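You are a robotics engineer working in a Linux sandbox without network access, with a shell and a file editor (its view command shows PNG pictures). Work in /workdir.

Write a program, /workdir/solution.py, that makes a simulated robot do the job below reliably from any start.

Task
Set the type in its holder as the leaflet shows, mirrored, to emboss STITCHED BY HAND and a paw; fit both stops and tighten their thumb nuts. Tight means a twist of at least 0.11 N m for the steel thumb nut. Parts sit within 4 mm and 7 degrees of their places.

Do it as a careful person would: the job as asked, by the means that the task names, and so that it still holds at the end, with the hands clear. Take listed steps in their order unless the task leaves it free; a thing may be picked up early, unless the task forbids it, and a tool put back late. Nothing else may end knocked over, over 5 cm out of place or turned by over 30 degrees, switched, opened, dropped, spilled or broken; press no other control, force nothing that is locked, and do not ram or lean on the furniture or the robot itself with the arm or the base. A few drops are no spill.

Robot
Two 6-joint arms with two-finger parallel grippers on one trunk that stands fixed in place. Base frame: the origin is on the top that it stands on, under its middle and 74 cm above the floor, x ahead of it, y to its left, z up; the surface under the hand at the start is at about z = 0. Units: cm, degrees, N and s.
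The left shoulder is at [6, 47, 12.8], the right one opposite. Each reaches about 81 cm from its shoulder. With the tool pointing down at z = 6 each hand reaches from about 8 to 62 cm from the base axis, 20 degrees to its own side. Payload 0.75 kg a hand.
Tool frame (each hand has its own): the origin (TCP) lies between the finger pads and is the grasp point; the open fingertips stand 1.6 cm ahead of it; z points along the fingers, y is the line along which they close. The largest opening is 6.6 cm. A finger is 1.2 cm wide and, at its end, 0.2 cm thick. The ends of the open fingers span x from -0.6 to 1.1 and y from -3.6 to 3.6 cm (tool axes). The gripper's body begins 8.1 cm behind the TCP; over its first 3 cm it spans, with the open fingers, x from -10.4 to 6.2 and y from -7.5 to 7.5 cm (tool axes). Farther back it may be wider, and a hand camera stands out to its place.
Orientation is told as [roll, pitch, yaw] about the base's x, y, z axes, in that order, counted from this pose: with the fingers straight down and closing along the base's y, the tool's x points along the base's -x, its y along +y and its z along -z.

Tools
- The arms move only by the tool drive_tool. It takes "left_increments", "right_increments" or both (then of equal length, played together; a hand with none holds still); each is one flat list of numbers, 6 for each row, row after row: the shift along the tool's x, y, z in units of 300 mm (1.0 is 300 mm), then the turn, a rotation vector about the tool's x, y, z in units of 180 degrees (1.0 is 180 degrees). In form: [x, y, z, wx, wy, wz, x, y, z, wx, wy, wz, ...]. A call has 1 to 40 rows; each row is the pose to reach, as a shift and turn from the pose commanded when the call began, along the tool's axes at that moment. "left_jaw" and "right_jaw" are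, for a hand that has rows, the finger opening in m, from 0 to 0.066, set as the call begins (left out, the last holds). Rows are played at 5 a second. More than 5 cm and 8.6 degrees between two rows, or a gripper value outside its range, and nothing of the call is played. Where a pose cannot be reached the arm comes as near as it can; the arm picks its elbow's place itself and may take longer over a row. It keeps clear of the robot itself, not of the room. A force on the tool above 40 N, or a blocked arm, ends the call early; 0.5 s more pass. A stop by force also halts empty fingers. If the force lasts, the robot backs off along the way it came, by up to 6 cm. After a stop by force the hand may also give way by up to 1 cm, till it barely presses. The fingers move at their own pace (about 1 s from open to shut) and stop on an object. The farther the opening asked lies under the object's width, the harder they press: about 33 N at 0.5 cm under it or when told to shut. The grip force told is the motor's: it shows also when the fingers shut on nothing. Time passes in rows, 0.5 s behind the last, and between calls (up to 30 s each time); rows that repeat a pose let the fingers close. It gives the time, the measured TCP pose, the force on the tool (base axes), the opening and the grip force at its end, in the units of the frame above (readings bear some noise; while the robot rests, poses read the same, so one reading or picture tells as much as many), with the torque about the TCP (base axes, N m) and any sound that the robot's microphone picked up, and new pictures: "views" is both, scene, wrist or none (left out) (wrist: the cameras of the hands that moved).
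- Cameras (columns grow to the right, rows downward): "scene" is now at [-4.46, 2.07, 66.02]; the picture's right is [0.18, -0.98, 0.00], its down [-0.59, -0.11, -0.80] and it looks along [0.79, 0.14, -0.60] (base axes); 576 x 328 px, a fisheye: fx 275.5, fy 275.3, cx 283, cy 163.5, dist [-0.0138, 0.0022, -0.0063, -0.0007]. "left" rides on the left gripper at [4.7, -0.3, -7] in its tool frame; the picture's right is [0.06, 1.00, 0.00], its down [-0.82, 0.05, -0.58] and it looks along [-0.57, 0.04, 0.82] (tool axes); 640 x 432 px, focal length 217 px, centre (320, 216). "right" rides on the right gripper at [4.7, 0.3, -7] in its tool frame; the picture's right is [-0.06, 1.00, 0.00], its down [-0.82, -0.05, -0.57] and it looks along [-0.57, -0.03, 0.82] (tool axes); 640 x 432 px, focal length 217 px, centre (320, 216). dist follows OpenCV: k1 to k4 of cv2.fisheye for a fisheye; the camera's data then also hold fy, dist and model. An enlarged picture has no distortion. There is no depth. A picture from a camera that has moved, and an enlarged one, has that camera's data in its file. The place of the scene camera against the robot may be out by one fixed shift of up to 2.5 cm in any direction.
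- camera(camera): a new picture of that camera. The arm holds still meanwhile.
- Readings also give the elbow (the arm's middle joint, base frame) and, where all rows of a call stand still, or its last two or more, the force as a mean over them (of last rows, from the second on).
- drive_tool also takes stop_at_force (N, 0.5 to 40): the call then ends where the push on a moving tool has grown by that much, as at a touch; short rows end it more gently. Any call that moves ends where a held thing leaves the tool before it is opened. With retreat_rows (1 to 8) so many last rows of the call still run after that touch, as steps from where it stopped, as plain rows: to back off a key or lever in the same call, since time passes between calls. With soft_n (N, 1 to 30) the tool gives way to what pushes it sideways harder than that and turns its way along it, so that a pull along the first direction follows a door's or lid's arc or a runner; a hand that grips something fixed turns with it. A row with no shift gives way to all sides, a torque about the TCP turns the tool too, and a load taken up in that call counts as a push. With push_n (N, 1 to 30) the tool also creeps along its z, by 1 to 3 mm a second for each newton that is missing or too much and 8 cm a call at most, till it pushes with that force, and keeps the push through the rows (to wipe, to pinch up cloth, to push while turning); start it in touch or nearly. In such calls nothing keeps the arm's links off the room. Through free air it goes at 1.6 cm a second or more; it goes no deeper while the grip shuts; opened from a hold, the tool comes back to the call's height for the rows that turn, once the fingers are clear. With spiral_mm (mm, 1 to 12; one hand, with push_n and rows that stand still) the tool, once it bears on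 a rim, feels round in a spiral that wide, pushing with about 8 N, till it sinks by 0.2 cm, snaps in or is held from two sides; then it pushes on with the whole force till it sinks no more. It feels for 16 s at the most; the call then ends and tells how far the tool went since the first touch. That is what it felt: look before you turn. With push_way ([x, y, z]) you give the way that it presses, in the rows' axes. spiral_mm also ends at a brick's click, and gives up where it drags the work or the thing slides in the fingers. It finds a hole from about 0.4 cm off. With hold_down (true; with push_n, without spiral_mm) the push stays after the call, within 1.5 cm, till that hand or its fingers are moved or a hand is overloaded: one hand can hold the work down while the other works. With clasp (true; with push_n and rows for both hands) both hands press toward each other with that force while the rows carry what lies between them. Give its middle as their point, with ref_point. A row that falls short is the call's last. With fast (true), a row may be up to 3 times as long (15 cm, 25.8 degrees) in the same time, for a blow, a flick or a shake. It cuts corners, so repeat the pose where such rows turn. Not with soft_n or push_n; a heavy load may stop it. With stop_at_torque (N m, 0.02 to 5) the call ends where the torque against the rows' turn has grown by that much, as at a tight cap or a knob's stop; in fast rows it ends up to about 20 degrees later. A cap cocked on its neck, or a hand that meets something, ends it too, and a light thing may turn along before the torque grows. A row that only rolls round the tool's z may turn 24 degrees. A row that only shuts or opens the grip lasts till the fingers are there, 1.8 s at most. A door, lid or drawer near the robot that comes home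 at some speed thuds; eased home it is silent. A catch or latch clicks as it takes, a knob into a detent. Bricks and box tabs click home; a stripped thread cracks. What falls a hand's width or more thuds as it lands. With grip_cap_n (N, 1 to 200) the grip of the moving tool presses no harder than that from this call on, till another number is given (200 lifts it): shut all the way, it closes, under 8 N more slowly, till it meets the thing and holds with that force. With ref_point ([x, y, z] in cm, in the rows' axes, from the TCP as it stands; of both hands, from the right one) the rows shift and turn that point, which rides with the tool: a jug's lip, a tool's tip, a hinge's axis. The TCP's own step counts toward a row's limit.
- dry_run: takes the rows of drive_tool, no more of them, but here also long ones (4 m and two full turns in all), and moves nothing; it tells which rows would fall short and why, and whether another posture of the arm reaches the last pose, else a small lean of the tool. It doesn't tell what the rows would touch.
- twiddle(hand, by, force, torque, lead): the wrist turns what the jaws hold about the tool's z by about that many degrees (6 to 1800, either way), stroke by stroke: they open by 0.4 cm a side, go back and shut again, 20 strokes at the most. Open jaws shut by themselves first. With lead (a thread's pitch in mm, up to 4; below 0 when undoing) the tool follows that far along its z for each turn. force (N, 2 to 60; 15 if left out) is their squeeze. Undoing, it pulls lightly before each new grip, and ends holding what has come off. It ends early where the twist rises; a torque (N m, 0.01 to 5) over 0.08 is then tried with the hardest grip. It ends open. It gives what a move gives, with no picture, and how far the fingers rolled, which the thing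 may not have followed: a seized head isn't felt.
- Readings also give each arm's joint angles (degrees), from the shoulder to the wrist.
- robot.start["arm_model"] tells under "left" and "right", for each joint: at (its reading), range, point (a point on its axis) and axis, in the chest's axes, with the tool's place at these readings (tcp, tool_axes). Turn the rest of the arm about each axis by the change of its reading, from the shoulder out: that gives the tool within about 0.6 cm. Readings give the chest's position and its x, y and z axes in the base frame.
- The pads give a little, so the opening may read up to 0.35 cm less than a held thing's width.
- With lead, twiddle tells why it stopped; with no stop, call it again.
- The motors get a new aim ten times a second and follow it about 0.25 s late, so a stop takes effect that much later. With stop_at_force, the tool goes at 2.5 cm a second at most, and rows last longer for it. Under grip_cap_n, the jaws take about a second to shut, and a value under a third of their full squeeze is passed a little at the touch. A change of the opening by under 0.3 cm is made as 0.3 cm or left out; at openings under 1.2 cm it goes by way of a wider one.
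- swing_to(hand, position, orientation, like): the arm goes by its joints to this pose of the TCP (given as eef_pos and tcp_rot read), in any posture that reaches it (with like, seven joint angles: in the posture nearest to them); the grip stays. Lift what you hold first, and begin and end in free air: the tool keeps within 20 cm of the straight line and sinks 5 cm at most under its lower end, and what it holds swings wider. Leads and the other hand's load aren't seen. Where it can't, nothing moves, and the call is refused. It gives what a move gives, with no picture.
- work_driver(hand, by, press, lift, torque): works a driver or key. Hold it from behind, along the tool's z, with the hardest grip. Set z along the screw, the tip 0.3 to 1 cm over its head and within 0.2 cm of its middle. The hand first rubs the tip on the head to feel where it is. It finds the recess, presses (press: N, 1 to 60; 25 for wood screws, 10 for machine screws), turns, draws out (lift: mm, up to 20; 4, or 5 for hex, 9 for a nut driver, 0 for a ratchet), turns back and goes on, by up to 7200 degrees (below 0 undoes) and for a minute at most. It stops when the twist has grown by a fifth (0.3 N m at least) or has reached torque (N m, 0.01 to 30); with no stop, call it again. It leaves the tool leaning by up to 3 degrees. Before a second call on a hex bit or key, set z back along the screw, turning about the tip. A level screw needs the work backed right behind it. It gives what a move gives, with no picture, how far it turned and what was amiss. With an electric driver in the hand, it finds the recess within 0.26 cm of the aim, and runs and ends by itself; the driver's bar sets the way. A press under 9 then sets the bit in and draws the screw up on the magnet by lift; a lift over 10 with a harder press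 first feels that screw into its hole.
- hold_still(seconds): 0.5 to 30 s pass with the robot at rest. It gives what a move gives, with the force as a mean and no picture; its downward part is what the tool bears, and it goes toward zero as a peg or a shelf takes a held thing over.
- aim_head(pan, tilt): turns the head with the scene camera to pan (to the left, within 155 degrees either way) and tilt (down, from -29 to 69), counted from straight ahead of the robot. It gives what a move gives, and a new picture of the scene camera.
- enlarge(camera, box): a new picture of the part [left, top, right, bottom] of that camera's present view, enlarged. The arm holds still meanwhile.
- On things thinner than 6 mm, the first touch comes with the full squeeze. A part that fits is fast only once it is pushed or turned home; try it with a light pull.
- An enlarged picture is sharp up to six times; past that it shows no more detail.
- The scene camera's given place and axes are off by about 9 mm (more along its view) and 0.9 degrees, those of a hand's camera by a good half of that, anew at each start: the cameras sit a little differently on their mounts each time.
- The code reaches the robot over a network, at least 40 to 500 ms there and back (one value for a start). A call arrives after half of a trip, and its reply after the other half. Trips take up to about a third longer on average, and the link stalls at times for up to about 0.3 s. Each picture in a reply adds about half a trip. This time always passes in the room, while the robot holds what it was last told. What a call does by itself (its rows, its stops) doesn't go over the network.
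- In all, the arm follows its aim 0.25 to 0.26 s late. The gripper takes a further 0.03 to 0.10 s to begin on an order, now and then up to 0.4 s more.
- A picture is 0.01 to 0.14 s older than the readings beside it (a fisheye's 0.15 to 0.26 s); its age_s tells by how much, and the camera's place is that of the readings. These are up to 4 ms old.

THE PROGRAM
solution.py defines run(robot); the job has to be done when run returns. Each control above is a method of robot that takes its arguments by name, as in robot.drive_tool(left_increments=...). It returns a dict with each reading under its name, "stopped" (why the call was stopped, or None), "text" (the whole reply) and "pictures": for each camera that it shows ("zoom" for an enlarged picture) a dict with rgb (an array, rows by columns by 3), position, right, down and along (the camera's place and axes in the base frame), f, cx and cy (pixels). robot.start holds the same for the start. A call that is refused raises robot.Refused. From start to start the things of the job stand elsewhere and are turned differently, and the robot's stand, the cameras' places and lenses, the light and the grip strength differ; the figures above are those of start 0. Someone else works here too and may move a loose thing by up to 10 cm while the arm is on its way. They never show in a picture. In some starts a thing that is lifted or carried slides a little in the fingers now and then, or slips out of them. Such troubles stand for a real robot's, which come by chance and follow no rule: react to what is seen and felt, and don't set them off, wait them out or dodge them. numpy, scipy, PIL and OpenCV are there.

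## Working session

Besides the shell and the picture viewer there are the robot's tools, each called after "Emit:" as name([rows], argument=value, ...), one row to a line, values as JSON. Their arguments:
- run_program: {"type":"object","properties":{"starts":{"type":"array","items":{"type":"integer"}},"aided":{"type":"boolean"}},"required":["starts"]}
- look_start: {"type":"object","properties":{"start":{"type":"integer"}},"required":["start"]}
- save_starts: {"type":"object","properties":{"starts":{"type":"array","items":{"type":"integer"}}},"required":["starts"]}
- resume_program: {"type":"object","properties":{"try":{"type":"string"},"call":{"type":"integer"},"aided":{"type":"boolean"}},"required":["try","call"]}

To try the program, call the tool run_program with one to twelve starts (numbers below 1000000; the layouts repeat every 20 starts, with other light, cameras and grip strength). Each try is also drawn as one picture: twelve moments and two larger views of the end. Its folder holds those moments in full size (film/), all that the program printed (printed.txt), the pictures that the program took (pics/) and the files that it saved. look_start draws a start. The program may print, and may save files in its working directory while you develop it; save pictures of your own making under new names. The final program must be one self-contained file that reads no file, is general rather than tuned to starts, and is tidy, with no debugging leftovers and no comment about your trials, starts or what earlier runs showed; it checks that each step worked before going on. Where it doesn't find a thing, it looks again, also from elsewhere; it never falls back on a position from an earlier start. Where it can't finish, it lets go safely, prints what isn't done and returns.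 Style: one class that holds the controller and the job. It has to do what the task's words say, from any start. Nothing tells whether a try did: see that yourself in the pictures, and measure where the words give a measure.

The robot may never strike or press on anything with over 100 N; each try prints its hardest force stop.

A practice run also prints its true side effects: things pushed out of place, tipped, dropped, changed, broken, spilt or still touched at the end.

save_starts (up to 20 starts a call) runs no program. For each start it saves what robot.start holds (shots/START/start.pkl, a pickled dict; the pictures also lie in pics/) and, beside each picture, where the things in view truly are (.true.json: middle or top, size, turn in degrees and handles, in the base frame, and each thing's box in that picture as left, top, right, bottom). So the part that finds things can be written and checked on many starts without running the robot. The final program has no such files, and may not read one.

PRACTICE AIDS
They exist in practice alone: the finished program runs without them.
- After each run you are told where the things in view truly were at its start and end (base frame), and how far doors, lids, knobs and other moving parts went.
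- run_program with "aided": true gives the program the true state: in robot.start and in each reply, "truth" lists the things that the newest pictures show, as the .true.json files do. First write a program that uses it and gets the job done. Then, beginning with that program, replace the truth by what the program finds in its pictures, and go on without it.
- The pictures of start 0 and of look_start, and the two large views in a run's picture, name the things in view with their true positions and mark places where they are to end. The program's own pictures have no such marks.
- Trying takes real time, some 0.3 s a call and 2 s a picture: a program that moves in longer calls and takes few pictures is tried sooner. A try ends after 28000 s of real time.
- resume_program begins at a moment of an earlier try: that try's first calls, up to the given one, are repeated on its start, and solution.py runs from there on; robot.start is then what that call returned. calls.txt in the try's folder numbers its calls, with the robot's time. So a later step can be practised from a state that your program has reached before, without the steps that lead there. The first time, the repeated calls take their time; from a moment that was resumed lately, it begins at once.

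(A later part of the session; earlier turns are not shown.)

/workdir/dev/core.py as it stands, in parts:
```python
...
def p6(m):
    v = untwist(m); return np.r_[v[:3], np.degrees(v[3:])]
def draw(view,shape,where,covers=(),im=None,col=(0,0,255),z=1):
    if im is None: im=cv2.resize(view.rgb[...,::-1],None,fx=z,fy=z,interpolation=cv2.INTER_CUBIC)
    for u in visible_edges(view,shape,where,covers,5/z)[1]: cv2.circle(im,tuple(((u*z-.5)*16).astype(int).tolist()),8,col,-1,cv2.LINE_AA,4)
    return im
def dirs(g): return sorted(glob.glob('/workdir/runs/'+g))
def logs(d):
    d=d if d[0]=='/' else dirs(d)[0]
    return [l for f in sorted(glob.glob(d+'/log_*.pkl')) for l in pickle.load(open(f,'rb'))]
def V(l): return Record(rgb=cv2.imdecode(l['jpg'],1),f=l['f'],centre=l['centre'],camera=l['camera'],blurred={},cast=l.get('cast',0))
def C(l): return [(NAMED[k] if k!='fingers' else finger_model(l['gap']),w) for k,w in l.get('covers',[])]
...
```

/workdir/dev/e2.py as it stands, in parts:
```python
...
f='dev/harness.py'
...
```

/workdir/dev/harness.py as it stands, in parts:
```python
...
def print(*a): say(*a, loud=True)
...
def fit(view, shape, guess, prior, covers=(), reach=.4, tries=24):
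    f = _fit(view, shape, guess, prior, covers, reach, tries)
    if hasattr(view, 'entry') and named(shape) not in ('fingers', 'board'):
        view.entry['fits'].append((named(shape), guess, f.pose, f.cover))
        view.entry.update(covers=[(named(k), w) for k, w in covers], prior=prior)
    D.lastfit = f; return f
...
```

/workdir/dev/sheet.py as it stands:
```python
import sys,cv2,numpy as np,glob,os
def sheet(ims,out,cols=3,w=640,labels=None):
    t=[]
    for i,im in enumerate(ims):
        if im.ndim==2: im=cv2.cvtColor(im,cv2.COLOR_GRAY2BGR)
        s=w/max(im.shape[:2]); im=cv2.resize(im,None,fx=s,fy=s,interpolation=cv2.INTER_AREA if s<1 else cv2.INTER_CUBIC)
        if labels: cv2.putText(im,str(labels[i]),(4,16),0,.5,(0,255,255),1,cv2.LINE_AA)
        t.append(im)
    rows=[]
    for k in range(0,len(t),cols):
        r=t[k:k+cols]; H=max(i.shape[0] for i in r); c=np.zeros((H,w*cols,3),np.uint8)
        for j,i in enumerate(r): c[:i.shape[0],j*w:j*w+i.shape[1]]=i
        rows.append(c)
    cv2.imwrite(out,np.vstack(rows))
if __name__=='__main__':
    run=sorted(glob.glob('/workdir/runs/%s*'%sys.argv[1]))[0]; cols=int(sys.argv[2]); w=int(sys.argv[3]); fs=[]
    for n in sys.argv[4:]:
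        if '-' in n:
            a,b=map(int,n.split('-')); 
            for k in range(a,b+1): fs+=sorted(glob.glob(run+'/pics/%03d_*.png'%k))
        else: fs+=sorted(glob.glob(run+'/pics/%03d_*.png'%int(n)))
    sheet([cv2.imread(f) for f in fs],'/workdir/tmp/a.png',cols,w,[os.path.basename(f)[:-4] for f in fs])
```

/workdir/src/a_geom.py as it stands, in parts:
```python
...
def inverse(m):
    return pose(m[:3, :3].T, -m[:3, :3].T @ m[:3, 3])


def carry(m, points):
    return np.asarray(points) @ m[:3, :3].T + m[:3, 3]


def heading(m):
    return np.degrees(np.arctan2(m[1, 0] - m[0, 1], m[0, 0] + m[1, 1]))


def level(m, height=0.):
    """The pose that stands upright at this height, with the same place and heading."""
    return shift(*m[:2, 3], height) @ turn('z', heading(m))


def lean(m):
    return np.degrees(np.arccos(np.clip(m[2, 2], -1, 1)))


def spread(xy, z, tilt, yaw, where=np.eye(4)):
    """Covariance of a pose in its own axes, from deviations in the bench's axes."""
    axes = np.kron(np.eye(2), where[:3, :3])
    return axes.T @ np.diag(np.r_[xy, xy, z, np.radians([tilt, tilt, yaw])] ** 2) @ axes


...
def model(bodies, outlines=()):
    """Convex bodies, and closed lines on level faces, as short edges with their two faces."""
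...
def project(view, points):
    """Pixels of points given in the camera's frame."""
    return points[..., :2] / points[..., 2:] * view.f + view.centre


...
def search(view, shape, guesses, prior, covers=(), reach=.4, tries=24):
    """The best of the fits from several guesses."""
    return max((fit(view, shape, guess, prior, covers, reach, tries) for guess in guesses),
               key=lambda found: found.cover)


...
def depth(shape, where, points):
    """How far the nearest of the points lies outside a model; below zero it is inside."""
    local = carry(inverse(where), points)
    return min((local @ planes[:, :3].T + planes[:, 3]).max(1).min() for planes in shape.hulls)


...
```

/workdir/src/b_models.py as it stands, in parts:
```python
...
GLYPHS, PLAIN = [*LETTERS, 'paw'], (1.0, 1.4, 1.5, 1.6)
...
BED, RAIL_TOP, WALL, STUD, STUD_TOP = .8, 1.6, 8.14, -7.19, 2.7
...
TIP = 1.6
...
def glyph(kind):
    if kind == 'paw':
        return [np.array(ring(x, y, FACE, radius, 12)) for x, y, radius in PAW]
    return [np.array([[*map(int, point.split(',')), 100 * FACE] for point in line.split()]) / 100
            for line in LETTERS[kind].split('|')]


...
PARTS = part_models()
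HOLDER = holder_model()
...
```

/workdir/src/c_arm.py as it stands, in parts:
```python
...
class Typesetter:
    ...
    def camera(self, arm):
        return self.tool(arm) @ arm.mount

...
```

View /workdir/tmp/a.png

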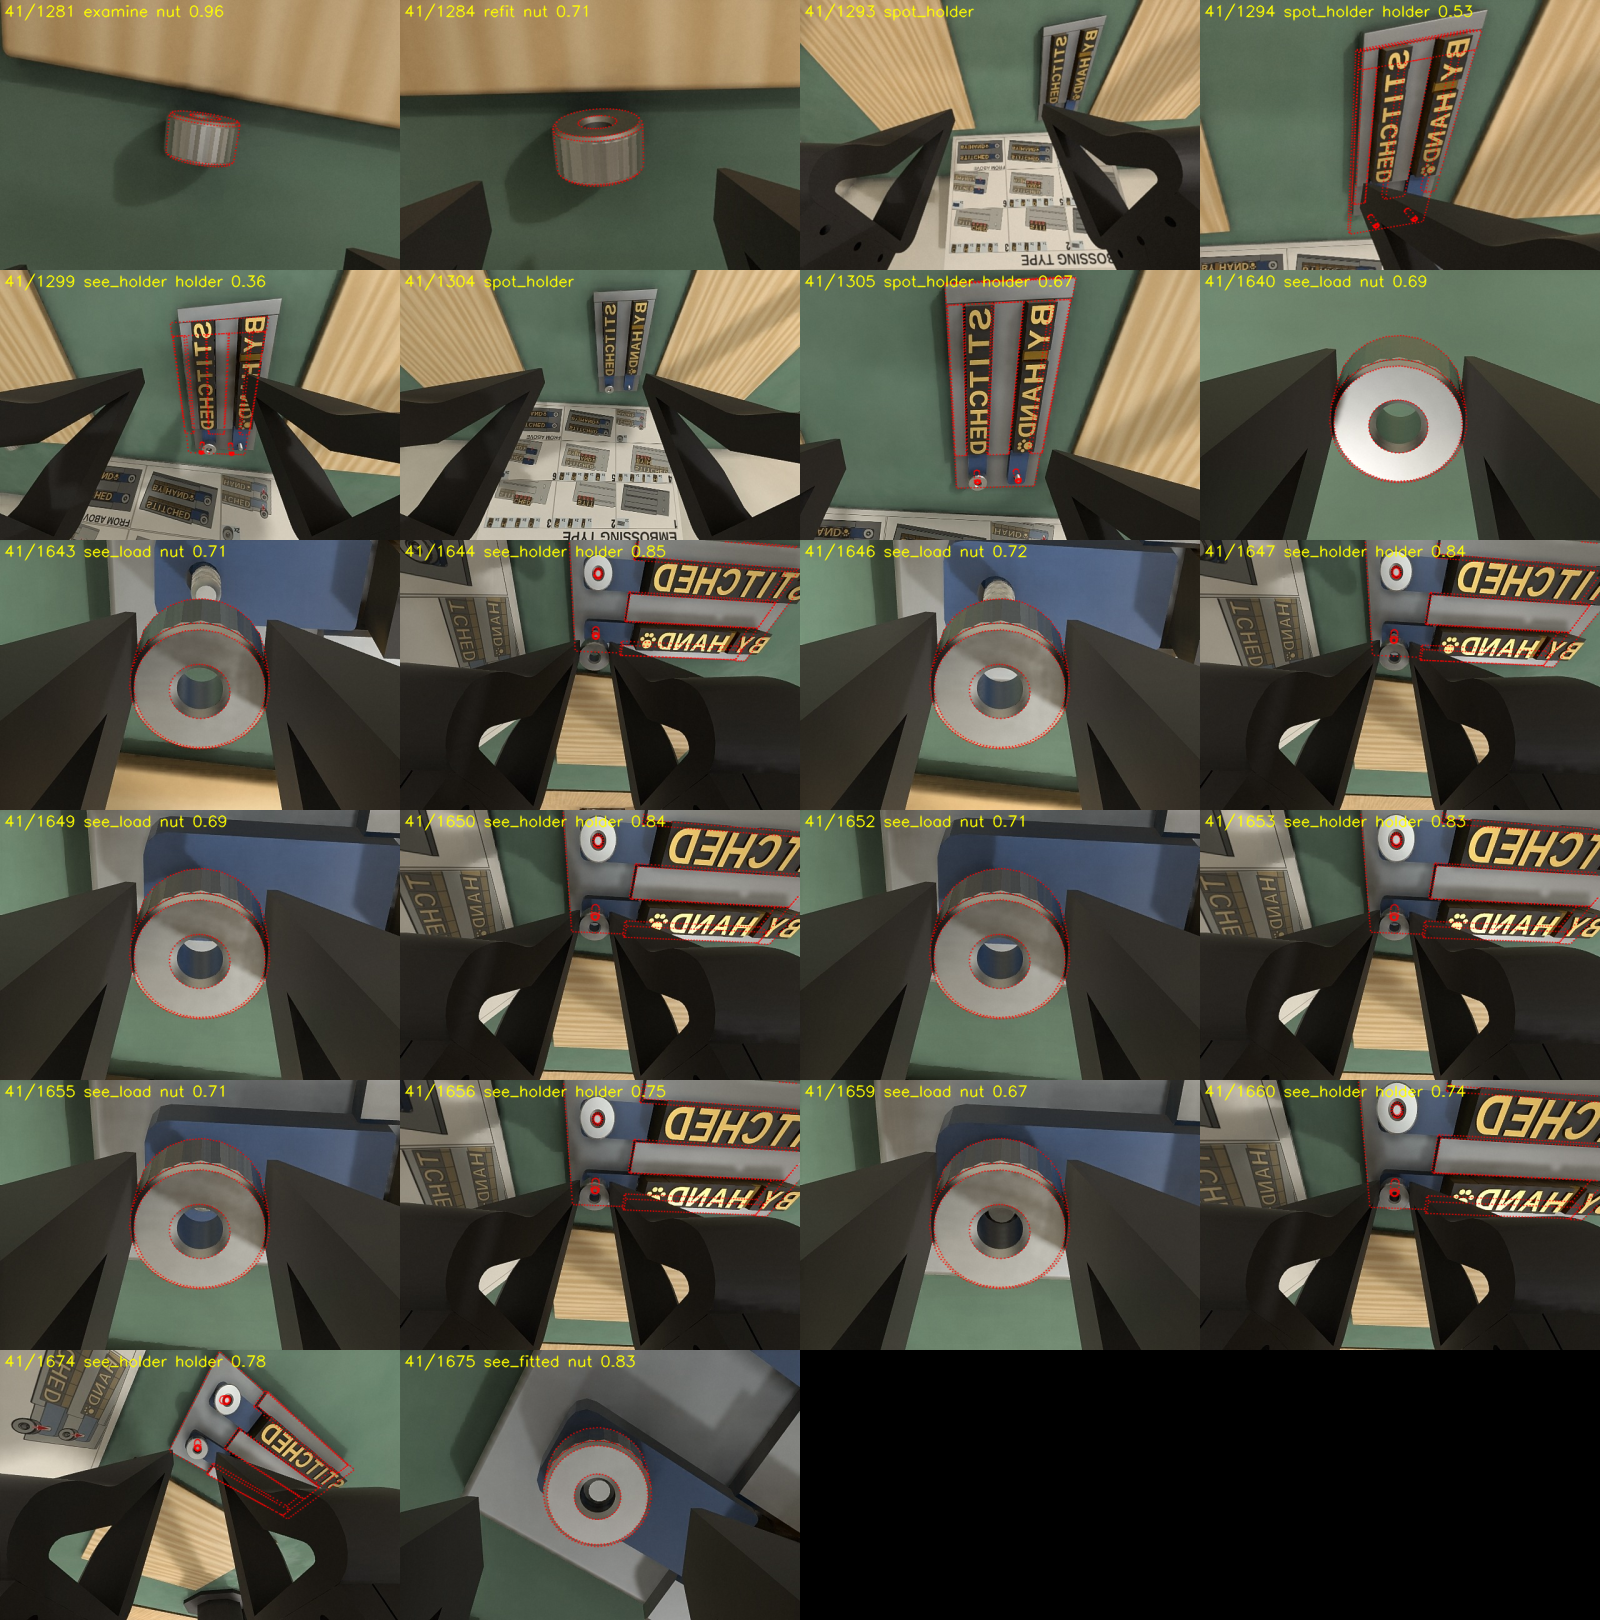

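```bash
cd /workdir/dev; cat > t1.py <<'E'
from core import *
for run in ('019_start41','019_start48'):
    last=None
    for l in logs(run):
        for t in l['truth'] or []:
            if 'nut' in t['name']:
                key=(tuple(np.round(t['centre'])),)
                s=str({k:v for k,v in t.items() if k not in('box','name','boxes')})
                if (l['n']<1700) and key not in (last or []): print(run,l['n'],l['tag'],s[:260]); last=(last or [])+[key]
E
python t1.py; grep "gauge nut\|plan.*lean\|inspect nut" ../runs/019_start48/trace.txt | tail -24 | cut -c1-130;  awk '$1>1500 && $1<1645' ../runs/019_start41/trace.txt | grep "plan\|inspect nut\|load" | cut -c1-130
```

```text
 628   786  plan right tilt 13 room 0.36 open 3.3 goal [ 40.   -10.77   1.  ] lean 90 cpu 0.4
 647   816  plan left tilt 43 room 0.36 open 2.8 goal [14.  6.  0.] lean 0 cpu 0.3
 667   858  plan right tilt 43 room 0.33 open 3.2 goal [ 30. -12.   0.] lean 0 cpu 0.2
 683   886  plan right tilt 0 room 0.36 open 2.6 goal [26. -4.  0.] lean 0 cpu 0.3
 826  1055  plan right tilt 0 room 0.36 open 3.2 goal [14.  6.  0.] lean 0 cpu 0.3
1072  1303  inspect nut -> nut 0.81 lean 41 [ 46.94 -26.79   1.28]
1072  1303  plan right tilt 27 room 0.36 open 3.2 goal [18. -6.  0.] lean 0 cpu 0.4
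1089  1331  inspect nut -> nut 1.12 lean 1 [17.95 -6.11  0.67]
1101  1351   gauge nut [0.14 0.43 3.16]
1104  1352   gauge nut [-0.15 -0.05  2.83]
1107  1354   gauge nut [-0.    0.2   1.48]
1110  1355   gauge nut [-0.02  0.09  1.45]
1113  1357   gauge nut [-0.01  0.07  1.46]
1117  1359   gauge nut [-0.02 -0.01  0.69]
1315  1556  inspect nut -> nut 0.91 lean 89 [47.52 32.74  0.87]
1315  1556  plan left tilt 0 room 0.33 open 3.2 goal [40.56 32.    1.81] lean 90 cpu 0.8
1331  1573  inspect nut -> nut 0.76 lean 89 [39.89 32.09  1.87]
1331  1573  plan left tilt 43 room 0.36 open 3.2 goal [40.  32.   0.8] lean 0 cpu 0.3
1348  1598  inspect nut -> nut 1.15 lean 0 [39.99 32.14  1.49]
1359  1613   gauge nut [-0.03 -0.07  3.81]
1362  1614   gauge nut [-0.06 -0.02  2.83]
1365  1616   gauge nut [-0.06 -0.16  1.42]
1368  1617   gauge nut [ 0.02 -0.02  1.34]
1371  1619   gauge nut [-0.03 -0.04  0.81]
1581  1842  inspect nut -> nut 0.93 lean 91 [ 49.19 -29.86   0.92]
1581  1842  plan right tilt 1 room 0.36 open 2.3 goal [ 40.   -30.56   1.81] lean 90 cpu 0.9
1589  1861   load [-0.14 -0.18 -0.01  0.06 -0.46 -2.73] c0.71 gap 1.08
1592  1871   load [ 0.08 -0.16 -0.01  0.09 -0.34  0.65] c0.64 gap 1.08
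1599  1878  inspect nut -> nut 0.82 lean 89 [ 39.63 -29.91   1.95]
1599  1878  plan right tilt 43 room 0.36 open 3.2 goal [ 40.  -30.    0.8] lean 0 cpu 0.3
1615  1905  inspect nut -> nut 1.10 lean 0 [ 40.04 -29.75   1.56]
1615  1905  plan right tilt 0 room 0.36 open 3.2 goal [20. -6.  0.] lean 0 cpu 0.4
1631  1931  inspect nut -> nut 1.15 lean 0 [19.88 -6.06  0.63]
1631  1931  plan left tilt 1 room 0.36 open 3.2 goal None cpu 0.3
1640  1950   load [ 0.15  0.01 -0.14  0.17 -0.65  0.08] c0.69 gap 1.87
```

```bash
cd /workdir; grep "gauge nut" runs/019_start41/trace.txt | head -6; cd dev; cat > t1.py <<'E'
from core import *
ims=[];lab=[]
for run,ns in (('019_start41',[(1090,1112,'see_load'),(1640,1644,'see_load'),(1281,1285,'refit'),(1441,1446,'refit'),(1580,1612,'refit'),(1580,1612,'see_load')]),('019_start48',[(1072,1120,'refit'),(1072,1100,'see_load'),(1315,1362,'refit'),(1315,1362,'see_load')])):
    L=logs(run)
    for a,b,tag in ns:
        for l in [l for l in L if a<=l['n']<=b and l['tag']==tag][:3 if tag=='refit' else 2]:
            v=V(l); f=l['fits'][-1]; c=project(v,carry(inverse(v.camera)@f[2],PARTS['nut'].middle)); r=int(1.5*v.f/np.linalg.norm(f[2][:3,3]-v.camera[:3,3]))
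            ims.append(cv2.getRectSubPix(v.rgb[...,::-1].copy(),(2*r,2*r),tuple(map(float,c)))); lab.append('%s %d %s'%(run[-2:],l['n'],tag))
sheet(ims,'/workdir/tmp/a.png',6,270,lab)
E
python t1.py
```

```text
1108  1377   gauge nut [0.07 0.23 3.61]
1111  1378   gauge nut [-0.04 -0.26  2.63]
1114  1380   gauge nut [0.09 0.11 1.71]
1117  1382   gauge nut [-0.05  0.29  1.14]
1120  1384   gauge nut [-0.08 -0.09  1.84]
1124  1388   gauge nut [0.01 0.27 0.75]
```

View /workdir/tmp/a.png

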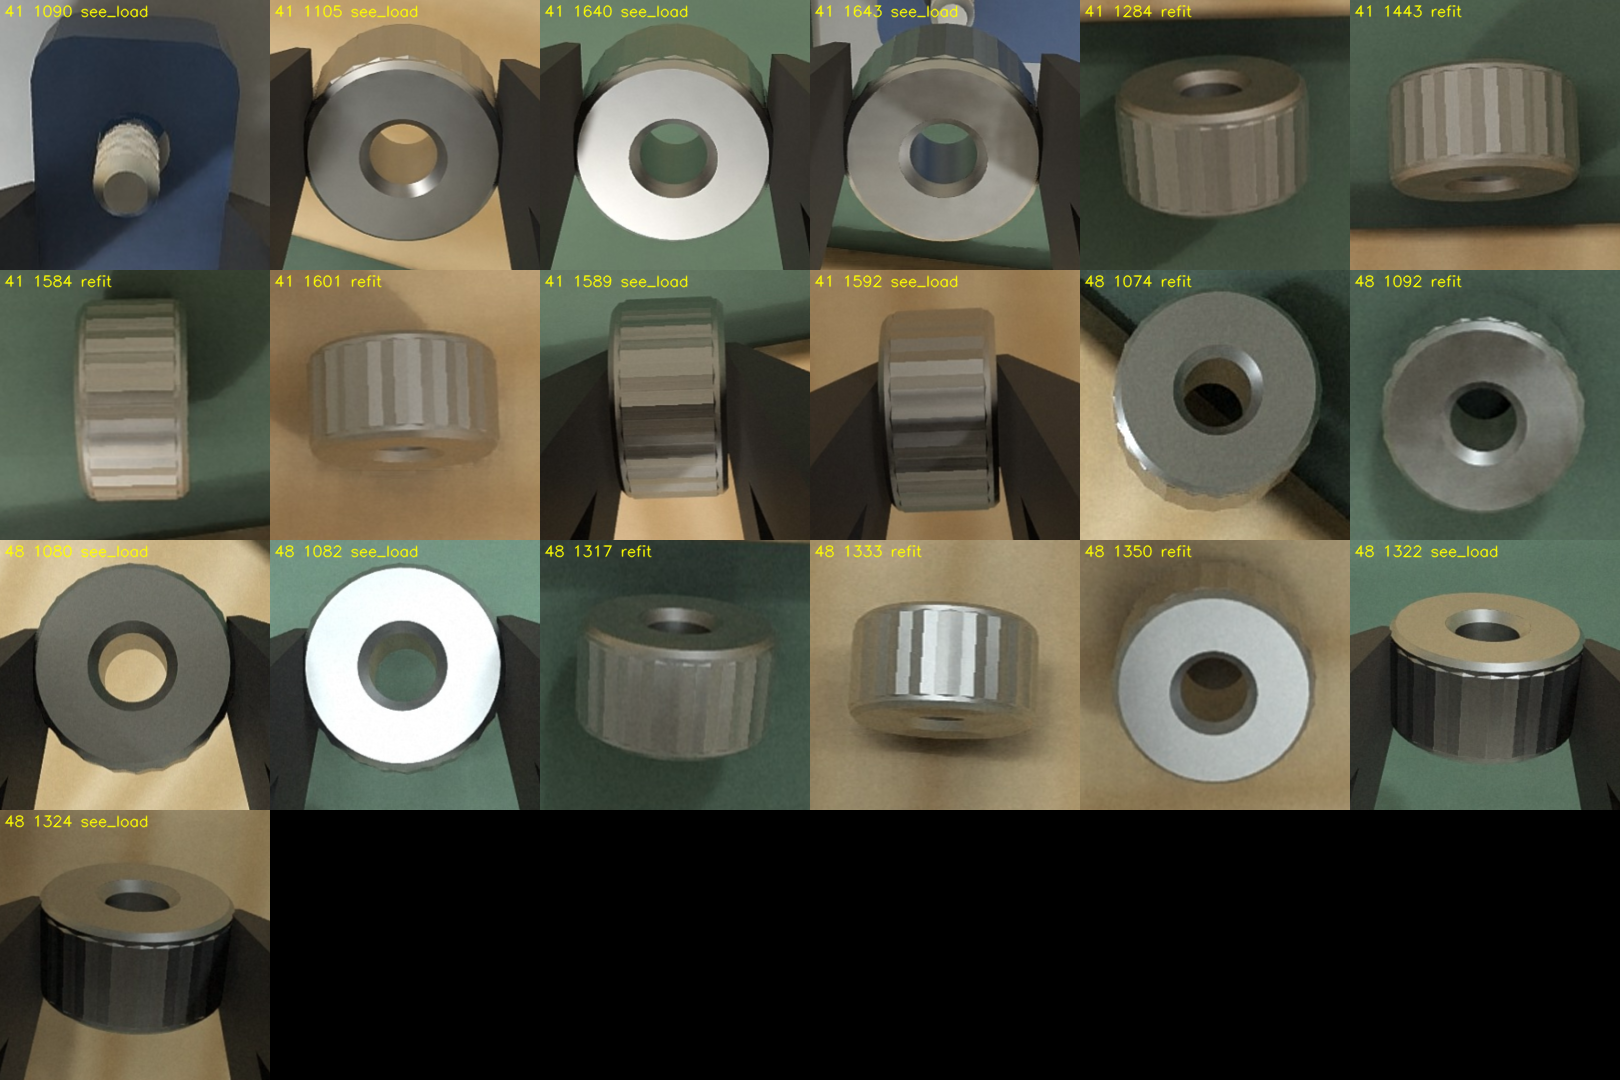

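```bash
cd /workdir/dev; cat > t1.py <<'E'
from core import *
ims=[];lab=[]
L=logs('019_start41')
for l in L:
    if l['tag']=='see_holder' and (1106<=l['n']<=1126 or 1644<=l['n']<=1660):
        name,g,p,c=l['fits'][-1]; t=l['tool']
        st=carry(p,(STUD,2.2 if l['n']<1200 else -2.2,STUD_TOP))
        print(l['n'],'c%.2f'%c,p[:3,3],'tilt',p6(inverse(level(p))@p)[3:5],'yaw %.2f'%heading(p),'stud',st,'tool',t[:3,3])
        if l['n'] in (1117,1120,1653,1656): ims.append(draw(V(l),HOLDER,p,C(l),z=1.25)); lab.append(l['n'])
sheet(ims,'/workdir/tmp/a.png',2,800,lab)
E
python t1.py
```

```text
1108 c0.54 [35.14  8.31 -0.1 ] tilt [ 0.89 -0.65] yaw -177.20 stud [42.46  6.51  2.56] tool [42.45  6.22  7.29]
1111 c0.55 [35.14  8.18  0.03] tilt [-0.34 -0.58] yaw -177.08 stud [42.46  6.33  2.64] tool [42.54  6.53  6.39]
1114 c0.59 [35.21  8.33 -0.2 ] tilt [-1.23 -0.45] yaw -177.05 stud [42.53  6.45  2.4 ] tool [42.48  6.23  5.23]
1117 c0.66 [35.17  8.34 -0.06] tilt [ 1.53 -0.47] yaw -177.11 stud [42.48  6.58  2.64] tool [42.56  6.18  4.91]
1120 c0.65 [35.13  8.32 -0.43] tilt [-1.71 -0.25] yaw -176.85 stud [42.45  6.44  2.17] tool [42.54  6.46  5.15]
1124 c0.70 [35.15  8.44 -0.15] tilt [ 1.28 -0.02] yaw -176.76 stud [42.46  6.72  2.6 ] tool [42.47  6.35  4.49]
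1644 c0.85 [34.86  8.68  0.1 ] tilt [ 0.1  -0.04] yaw -174.06 stud [41.79 11.62  2.79] tool [41.9  11.54  7.69]
1647 c0.84 [34.94  8.7   0.17] tilt [ 0.09 -0.09] yaw -174.17 stud [41.87 11.63  2.86] tool [41.8  11.56  6.71]
1650 c0.84 [34.93  8.68  0.1 ] tilt [0.25 0.04] yaw -174.09 stud [41.85 11.62  2.79] tool [41.88 11.58  5.3 ]
1653 c0.83 [34.94  8.63  0.11] tilt [ 0.27 -0.11] yaw -174.01 stud [41.86 11.58  2.79] tool [41.83 11.58  5.14]
1656 c0.75 [34.87  8.77 -0.  ] tilt [ 0.28 -0.1 ] yaw -174.15 stud [41.81 11.7   2.68] tool [41.86 11.33  5.35]
1660 c0.74 [34.94  8.62  0.18] tilt [ 1.02 -0.19] yaw -173.96 stud [41.87 11.61  2.82] tool [41.87 11.57  4.33]
```

View /workdir/tmp/a.png

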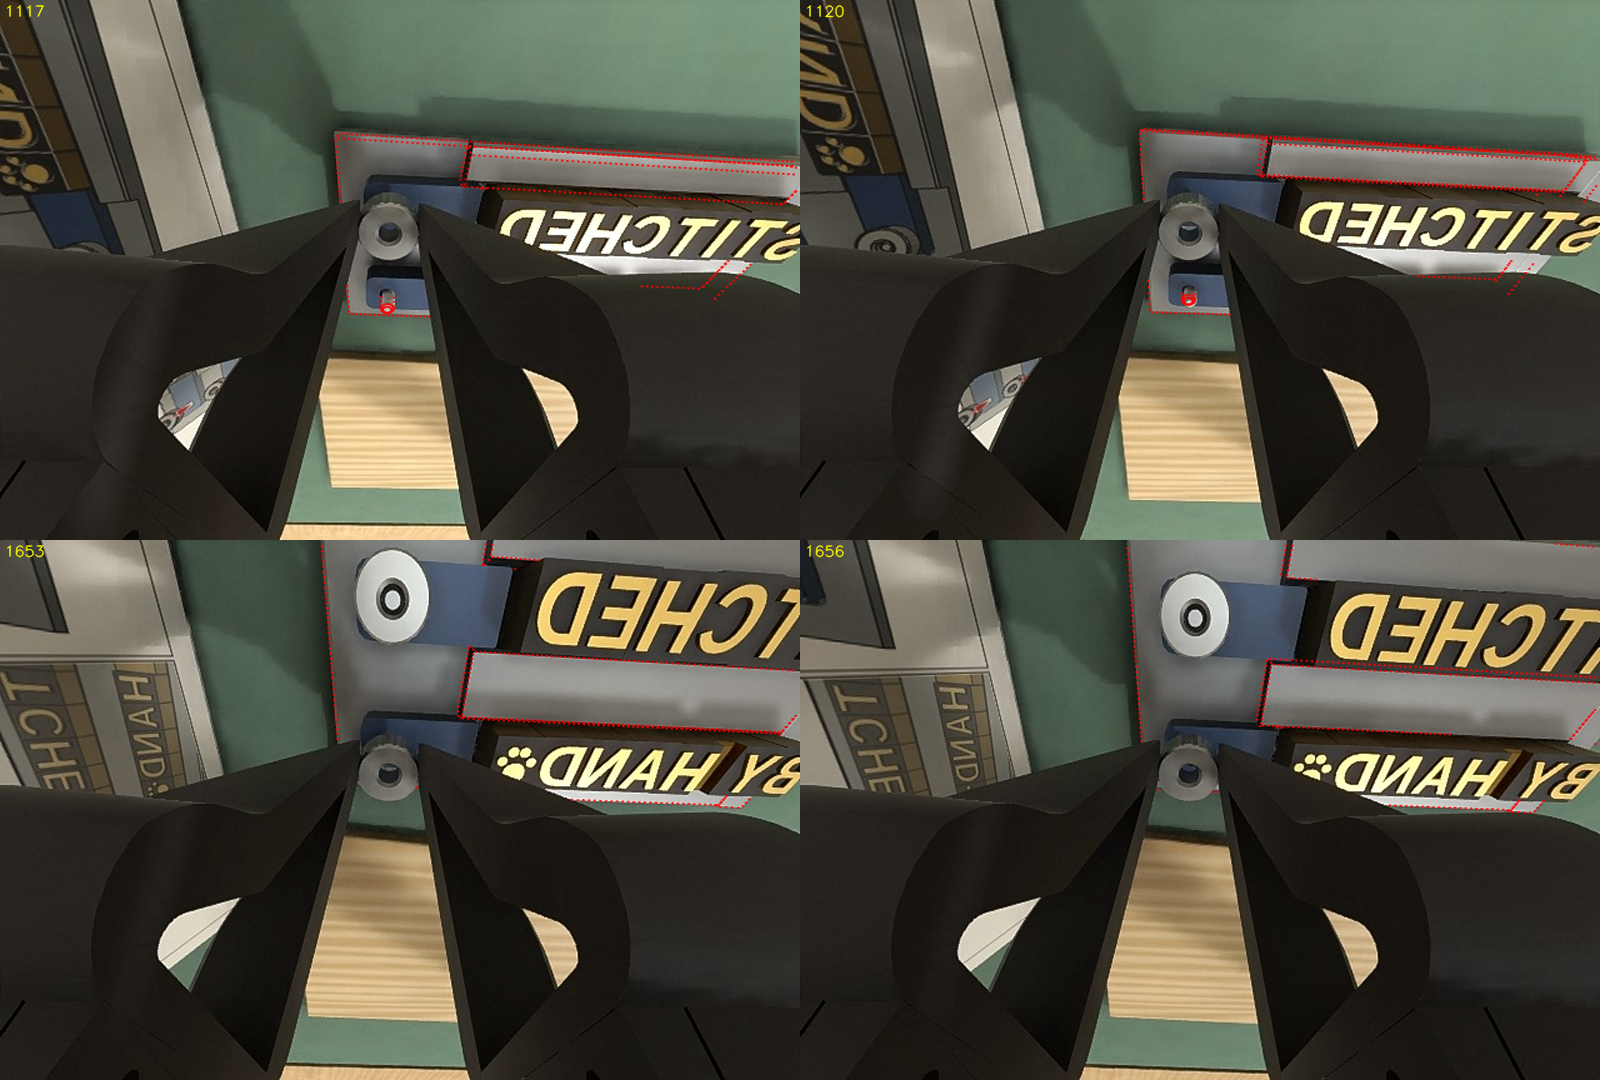

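```bash
cd /workdir; grep drawn runs/019_*/trace.txt | cut -c1-100; for d in runs/019_*; do echo -n "$(basename $d) grip $(grep -m1 -o 'grip [0-9]*' $d/trace.txt) "; grep "stroke" $d/trace.txt | head -14 | python -c "
import sys,re,numpy as np
A=[[float(x) for x in ' '.join(re.findall(r'\[([^\]]*)\]',l)).split()] for l in sys.stdin]
A=np.array(A); sh=np.c_[np.full(len(A),6),np.where(A[:,1]>0,47,-47)]; u=sh-A[:,:2]; u/=np.linalg.norm(u,axis=1)[:,None]
print('inward',np.round((A[:,3:5]*u).sum(1),2),'dz %.2f'%A[:,5].mean(),'side %.2f'%np.mean(A[:,3]*u[:,1]-A[:,4]*u[:,0]))"; done
cat runs/019_*/trace.txt | grep "fitted [A-Z] \[\|fitted paw \[" | python -c "
import sys,re,numpy as np
A=np.array([[float(x) for x in re.search(r'\[([^\]]*)\]',l)[1].split()] for l in sys.stdin]); print(len(A),A.mean(0).round(2),A.std(0).round(2))"
```

```text
runs/019_start49/trace.txt: 133   156 drawn [-0.57  2.24] -0.4
runs/019_start50/trace.txt: 135   191 drawn [-2.02  2.55] 0.2
runs/019_start51/trace.txt: 128   185 drawn [ 0.08 -0.6 ] 1.4
runs/019_start51/trace.txt: 140   204 drawn [-0.24 -0.57] 0.4
runs/019_start57/trace.txt: 133   156 drawn [-0.78 -0.87] -0.1
runs/019_start58/trace.txt: 131   165 drawn [-2.98  1.24] 0.6
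runs/019_start58/trace.txt:1194  1305 drawn [0. 0.] 0.0
runs/019_start58/trace.txt:1194  1305 drawn [0. 0.] 0.0
runs/019_start58/trace.txt:1194  1305 drawn [0. 0.] 0.0
runs/019_start58/trace.txt:1194  1305 drawn [0. 0.] 0.0
019_start41 grip grip 29 inward [ 0.1   0.13  0.09  0.19  0.07 -0.06 -0.04  0.01  0.04 -0.01  0.01  0.04
  0.07 -0.05] dz 0.01 side -0.01
019_start43 grip grip 33 inward [ 0.21  0.2   0.14  0.19  0.2  -0.07  0.17  0.08  0.08  0.13  0.07  0.16] dz -0.07 side 0.02
019_start44 grip grip 33 inward [ 0.16  0.21  0.11  0.16  0.19  0.15  0.2  -0.1   0.04  0.1   0.17  0.15
  0.16 -0.03] dz -0.06 side -0.15
019_start48 grip grip 22 inward [0.3  0.22 0.08 0.12 0.05 0.28 0.01 0.04 0.19 0.19 0.16 0.05 0.  ] dz -0.07 side -0.02
019_start49 grip grip 26 inward [ 0.17  0.08  0.02  0.02  0.19 -0.03  0.07  0.21  0.16  0.11  0.17 -0.06
 -0.01] dz -0.07 side -0.01
019_start50 grip grip 33 inward [ 0.23  0.31  0.22  0.19  0.25 -0.03  0.03  0.17  0.13  0.04  0.2   0.03] dz -0.07 side -0.00
019_start51 grip grip 33 inward [ 0.08  0.15  0.01  0.09  0.1   0.08  0.06  0.1   0.31  0.21  0.05 -0.1 ] dz -0.06 side -0.06
019_start52 grip grip 33 inward [ 0.14  0.17  0.01  0.06  0.06  0.07  0.04  0.04  0.09  0.16  0.31 -0.03] dz -0.06 side -0.10
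019_start54 grip grip 33 inward [ 0.3   0.14  0.27  0.13  0.14 -0.05  0.13  0.14  0.    0.13  0.17  0.05] dz -0.06 side -0.11
019_start56 grip grip 23 inward [ 0.12  0.15  0.13  0.1   0.11 -0.06 -0.03  0.14  0.14  0.15  0.1   0.16
 -0.  ] dz -0.06 side -0.16
019_start57 grip grip 25 inward [ 0.14  0.14  0.13  0.16  0.22 -0.08  0.    0.14  0.12  0.07  0.09  0.  ] dz -0.05 side -0.13
019_start58 grip grip 33 inward [ 0.2   0.19  0.21  0.15  0.19 -0.03  0.12  0.1   0.1   0.14  0.15  0.  ] dz -0.07 side -0.05
813 [ 0.03 -0.    0.07  0.04  0.16 -0.05] [0.05 0.03 0.04 0.45 0.42 0.21]
```

```bash
cd /workdir/dev; cat > t1.py <<'E'
from core import *
from multiprocessing import Pool
def one(run):
    L=[l for l in logs(run) if l['tag']=='see_holder' and l['by']=='gauge' and l['n']<1700]; out=[]; prev=None
    for l in L:
        name,g,p,c=l['fits'][-1]; cov=C(l)
        lines=[(carry(inverse(l['holder'])@w,line),1) for k,w in l['covers'][2:] if k in GLYPHS and depth(HOLDER,l['holder'],[w[:3,3]-[0,0,.3]])<0 for line in glyph(k)]
        if len(lines)<8 or l['load']['kind'] not in ('stop','nut','paw','D'): continue
        t=time.time(); f=fit(V(l),model(HOLDER.bodies,lines),g,spread(.25,.25,.8,1),cov,.5,60); t=time.time()-t
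        at=carry(inverse(p),carry(l['tool'],(0,0,TIP))); at2=carry(inverse(f.pose),carry(l['tool'],(0,0,TIP)))
        tip=carry(l['tool'],(0,0,TIP)); 
        ref=at if prev is None or l['n']-prev[0]>4 else prev[3]
        a,b=carry(p,ref),carry(f.pose,ref)
        if prev is not None and l['n']-prev[0]<=4: out.append([*(a-prev[1]),*(b-prev[2]),c,f.cover,t,*(b-a),lean(p),lean(f.pose)])
        prev=(l['n'],a,b,ref)
    return np.array(out)
runs=[d.split('/')[-1] for d in dirs('019_*')]
for r,o in zip(runs,Pool(2).map(one,runs)):
    print(r,len(o),'old',np.sqrt((o[:,:3]**2).mean(0)),abs(o[:,:3]).max(0),'new',np.sqrt((o[:,3:6]**2).mean(0)),abs(o[:,3:6]).max(0),'cov',o[:,6:8].min(0),'t %.2f'%o[:,8].mean(),'diff',o[:,9:12].mean(0),'lean',o[:,12:].max(0))
E
python t1.py
```

```text
019_start41 30 old [0.04 0.13 0.15] [0.09 0.44 0.49] new [0.04 0.09 0.07] [0.09 0.31 0.19] cov [0.55 0.6 ] t 0.06 diff [-0.05 -0.01  0.13] lean [1.73 1.4 ]
019_start43 30 old [0.1  0.06 0.1 ] [0.3  0.27 0.45] new [0.08 0.05 0.03] [0.35 0.22 0.07] cov [0.49 0.6 ] t 0.07 diff [ 0.02 -0.01  0.1 ] lean [1.2  1.15]
019_start44 31 old [0.03 0.03 0.07] [0.09 0.09 0.19] new [0.03 0.03 0.07] [0.06 0.1  0.17] cov [0.65 0.66] t 0.06 diff [ 0.02 -0.03  0.08] lean [0.66 1.09]
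019_start48 28 old [0.04 0.03 0.05] [0.15 0.09 0.12] new [0.03 0.04 0.06] [0.07 0.12 0.15] cov [0.52 0.61] t 0.08 diff [ 0.03 -0.02  0.08] lean [1.05 1.52]
019_start49 49 old [0.03 0.05 0.06] [0.07 0.14 0.16] new [0.03 0.03 0.05] [0.1  0.1  0.15] cov [0.63 0.67] t 0.06 diff [0.   0.01 0.05] lean [1.12 0.92]
019_start50 26 old [0.05 0.06 0.12] [0.11 0.12 0.3 ] new [0.04 0.04 0.1 ] [0.09 0.09 0.25] cov [0.51 0.59] t 0.07 diff [-0.02 -0.01  0.12] lean [1.58 1.15]
019_start51 26 old [0.03 0.05 0.07] [0.05 0.11 0.15] new [0.03 0.04 0.08] [0.09 0.09 0.18] cov [0.67 0.69] t 0.06 diff [0.03 0.02 0.1 ] lean [0.87 1.01]
019_start52 31 old [0.05 0.04 0.06] [0.14 0.1  0.18] new [0.04 0.06 0.06] [0.1  0.2  0.17] cov [0.62 0.63] t 0.06 diff [ 0.01 -0.05  0.07] lean [0.81 0.95]
019_start54 31 old [0.04 0.02 0.05] [0.11 0.08 0.16] new [0.04 0.04 0.07] [0.11 0.14 0.21] cov [0.63 0.66] t 0.06 diff [ 0.01 -0.03  0.08] lean [1.12 1.23]
019_start56 30 old [0.05 0.05 0.06] [0.13 0.18 0.14] new [0.05 0.05 0.06] [0.12 0.16 0.15] cov [0.59 0.59] t 0.06 diff [ 0.01 -0.    0.06] lean [0.95 1.29]
019_start57 24 old [0.03 0.03 0.04] [0.06 0.1  0.12] new [0.02 0.03 0.04] [0.06 0.08 0.11] cov [0.64 0.67] t 0.06 diff [0.   0.   0.06] lean [0.6  1.11]
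019_start58 33 old [0.04 0.05 0.08] [0.12 0.14 0.21] new [0.03 0.04 0.08] [0.07 0.11 0.21] cov [0.62 0.65] t 0.06 diff [ 0.01 -0.02  0.08] lean [1.17 1.11]
```

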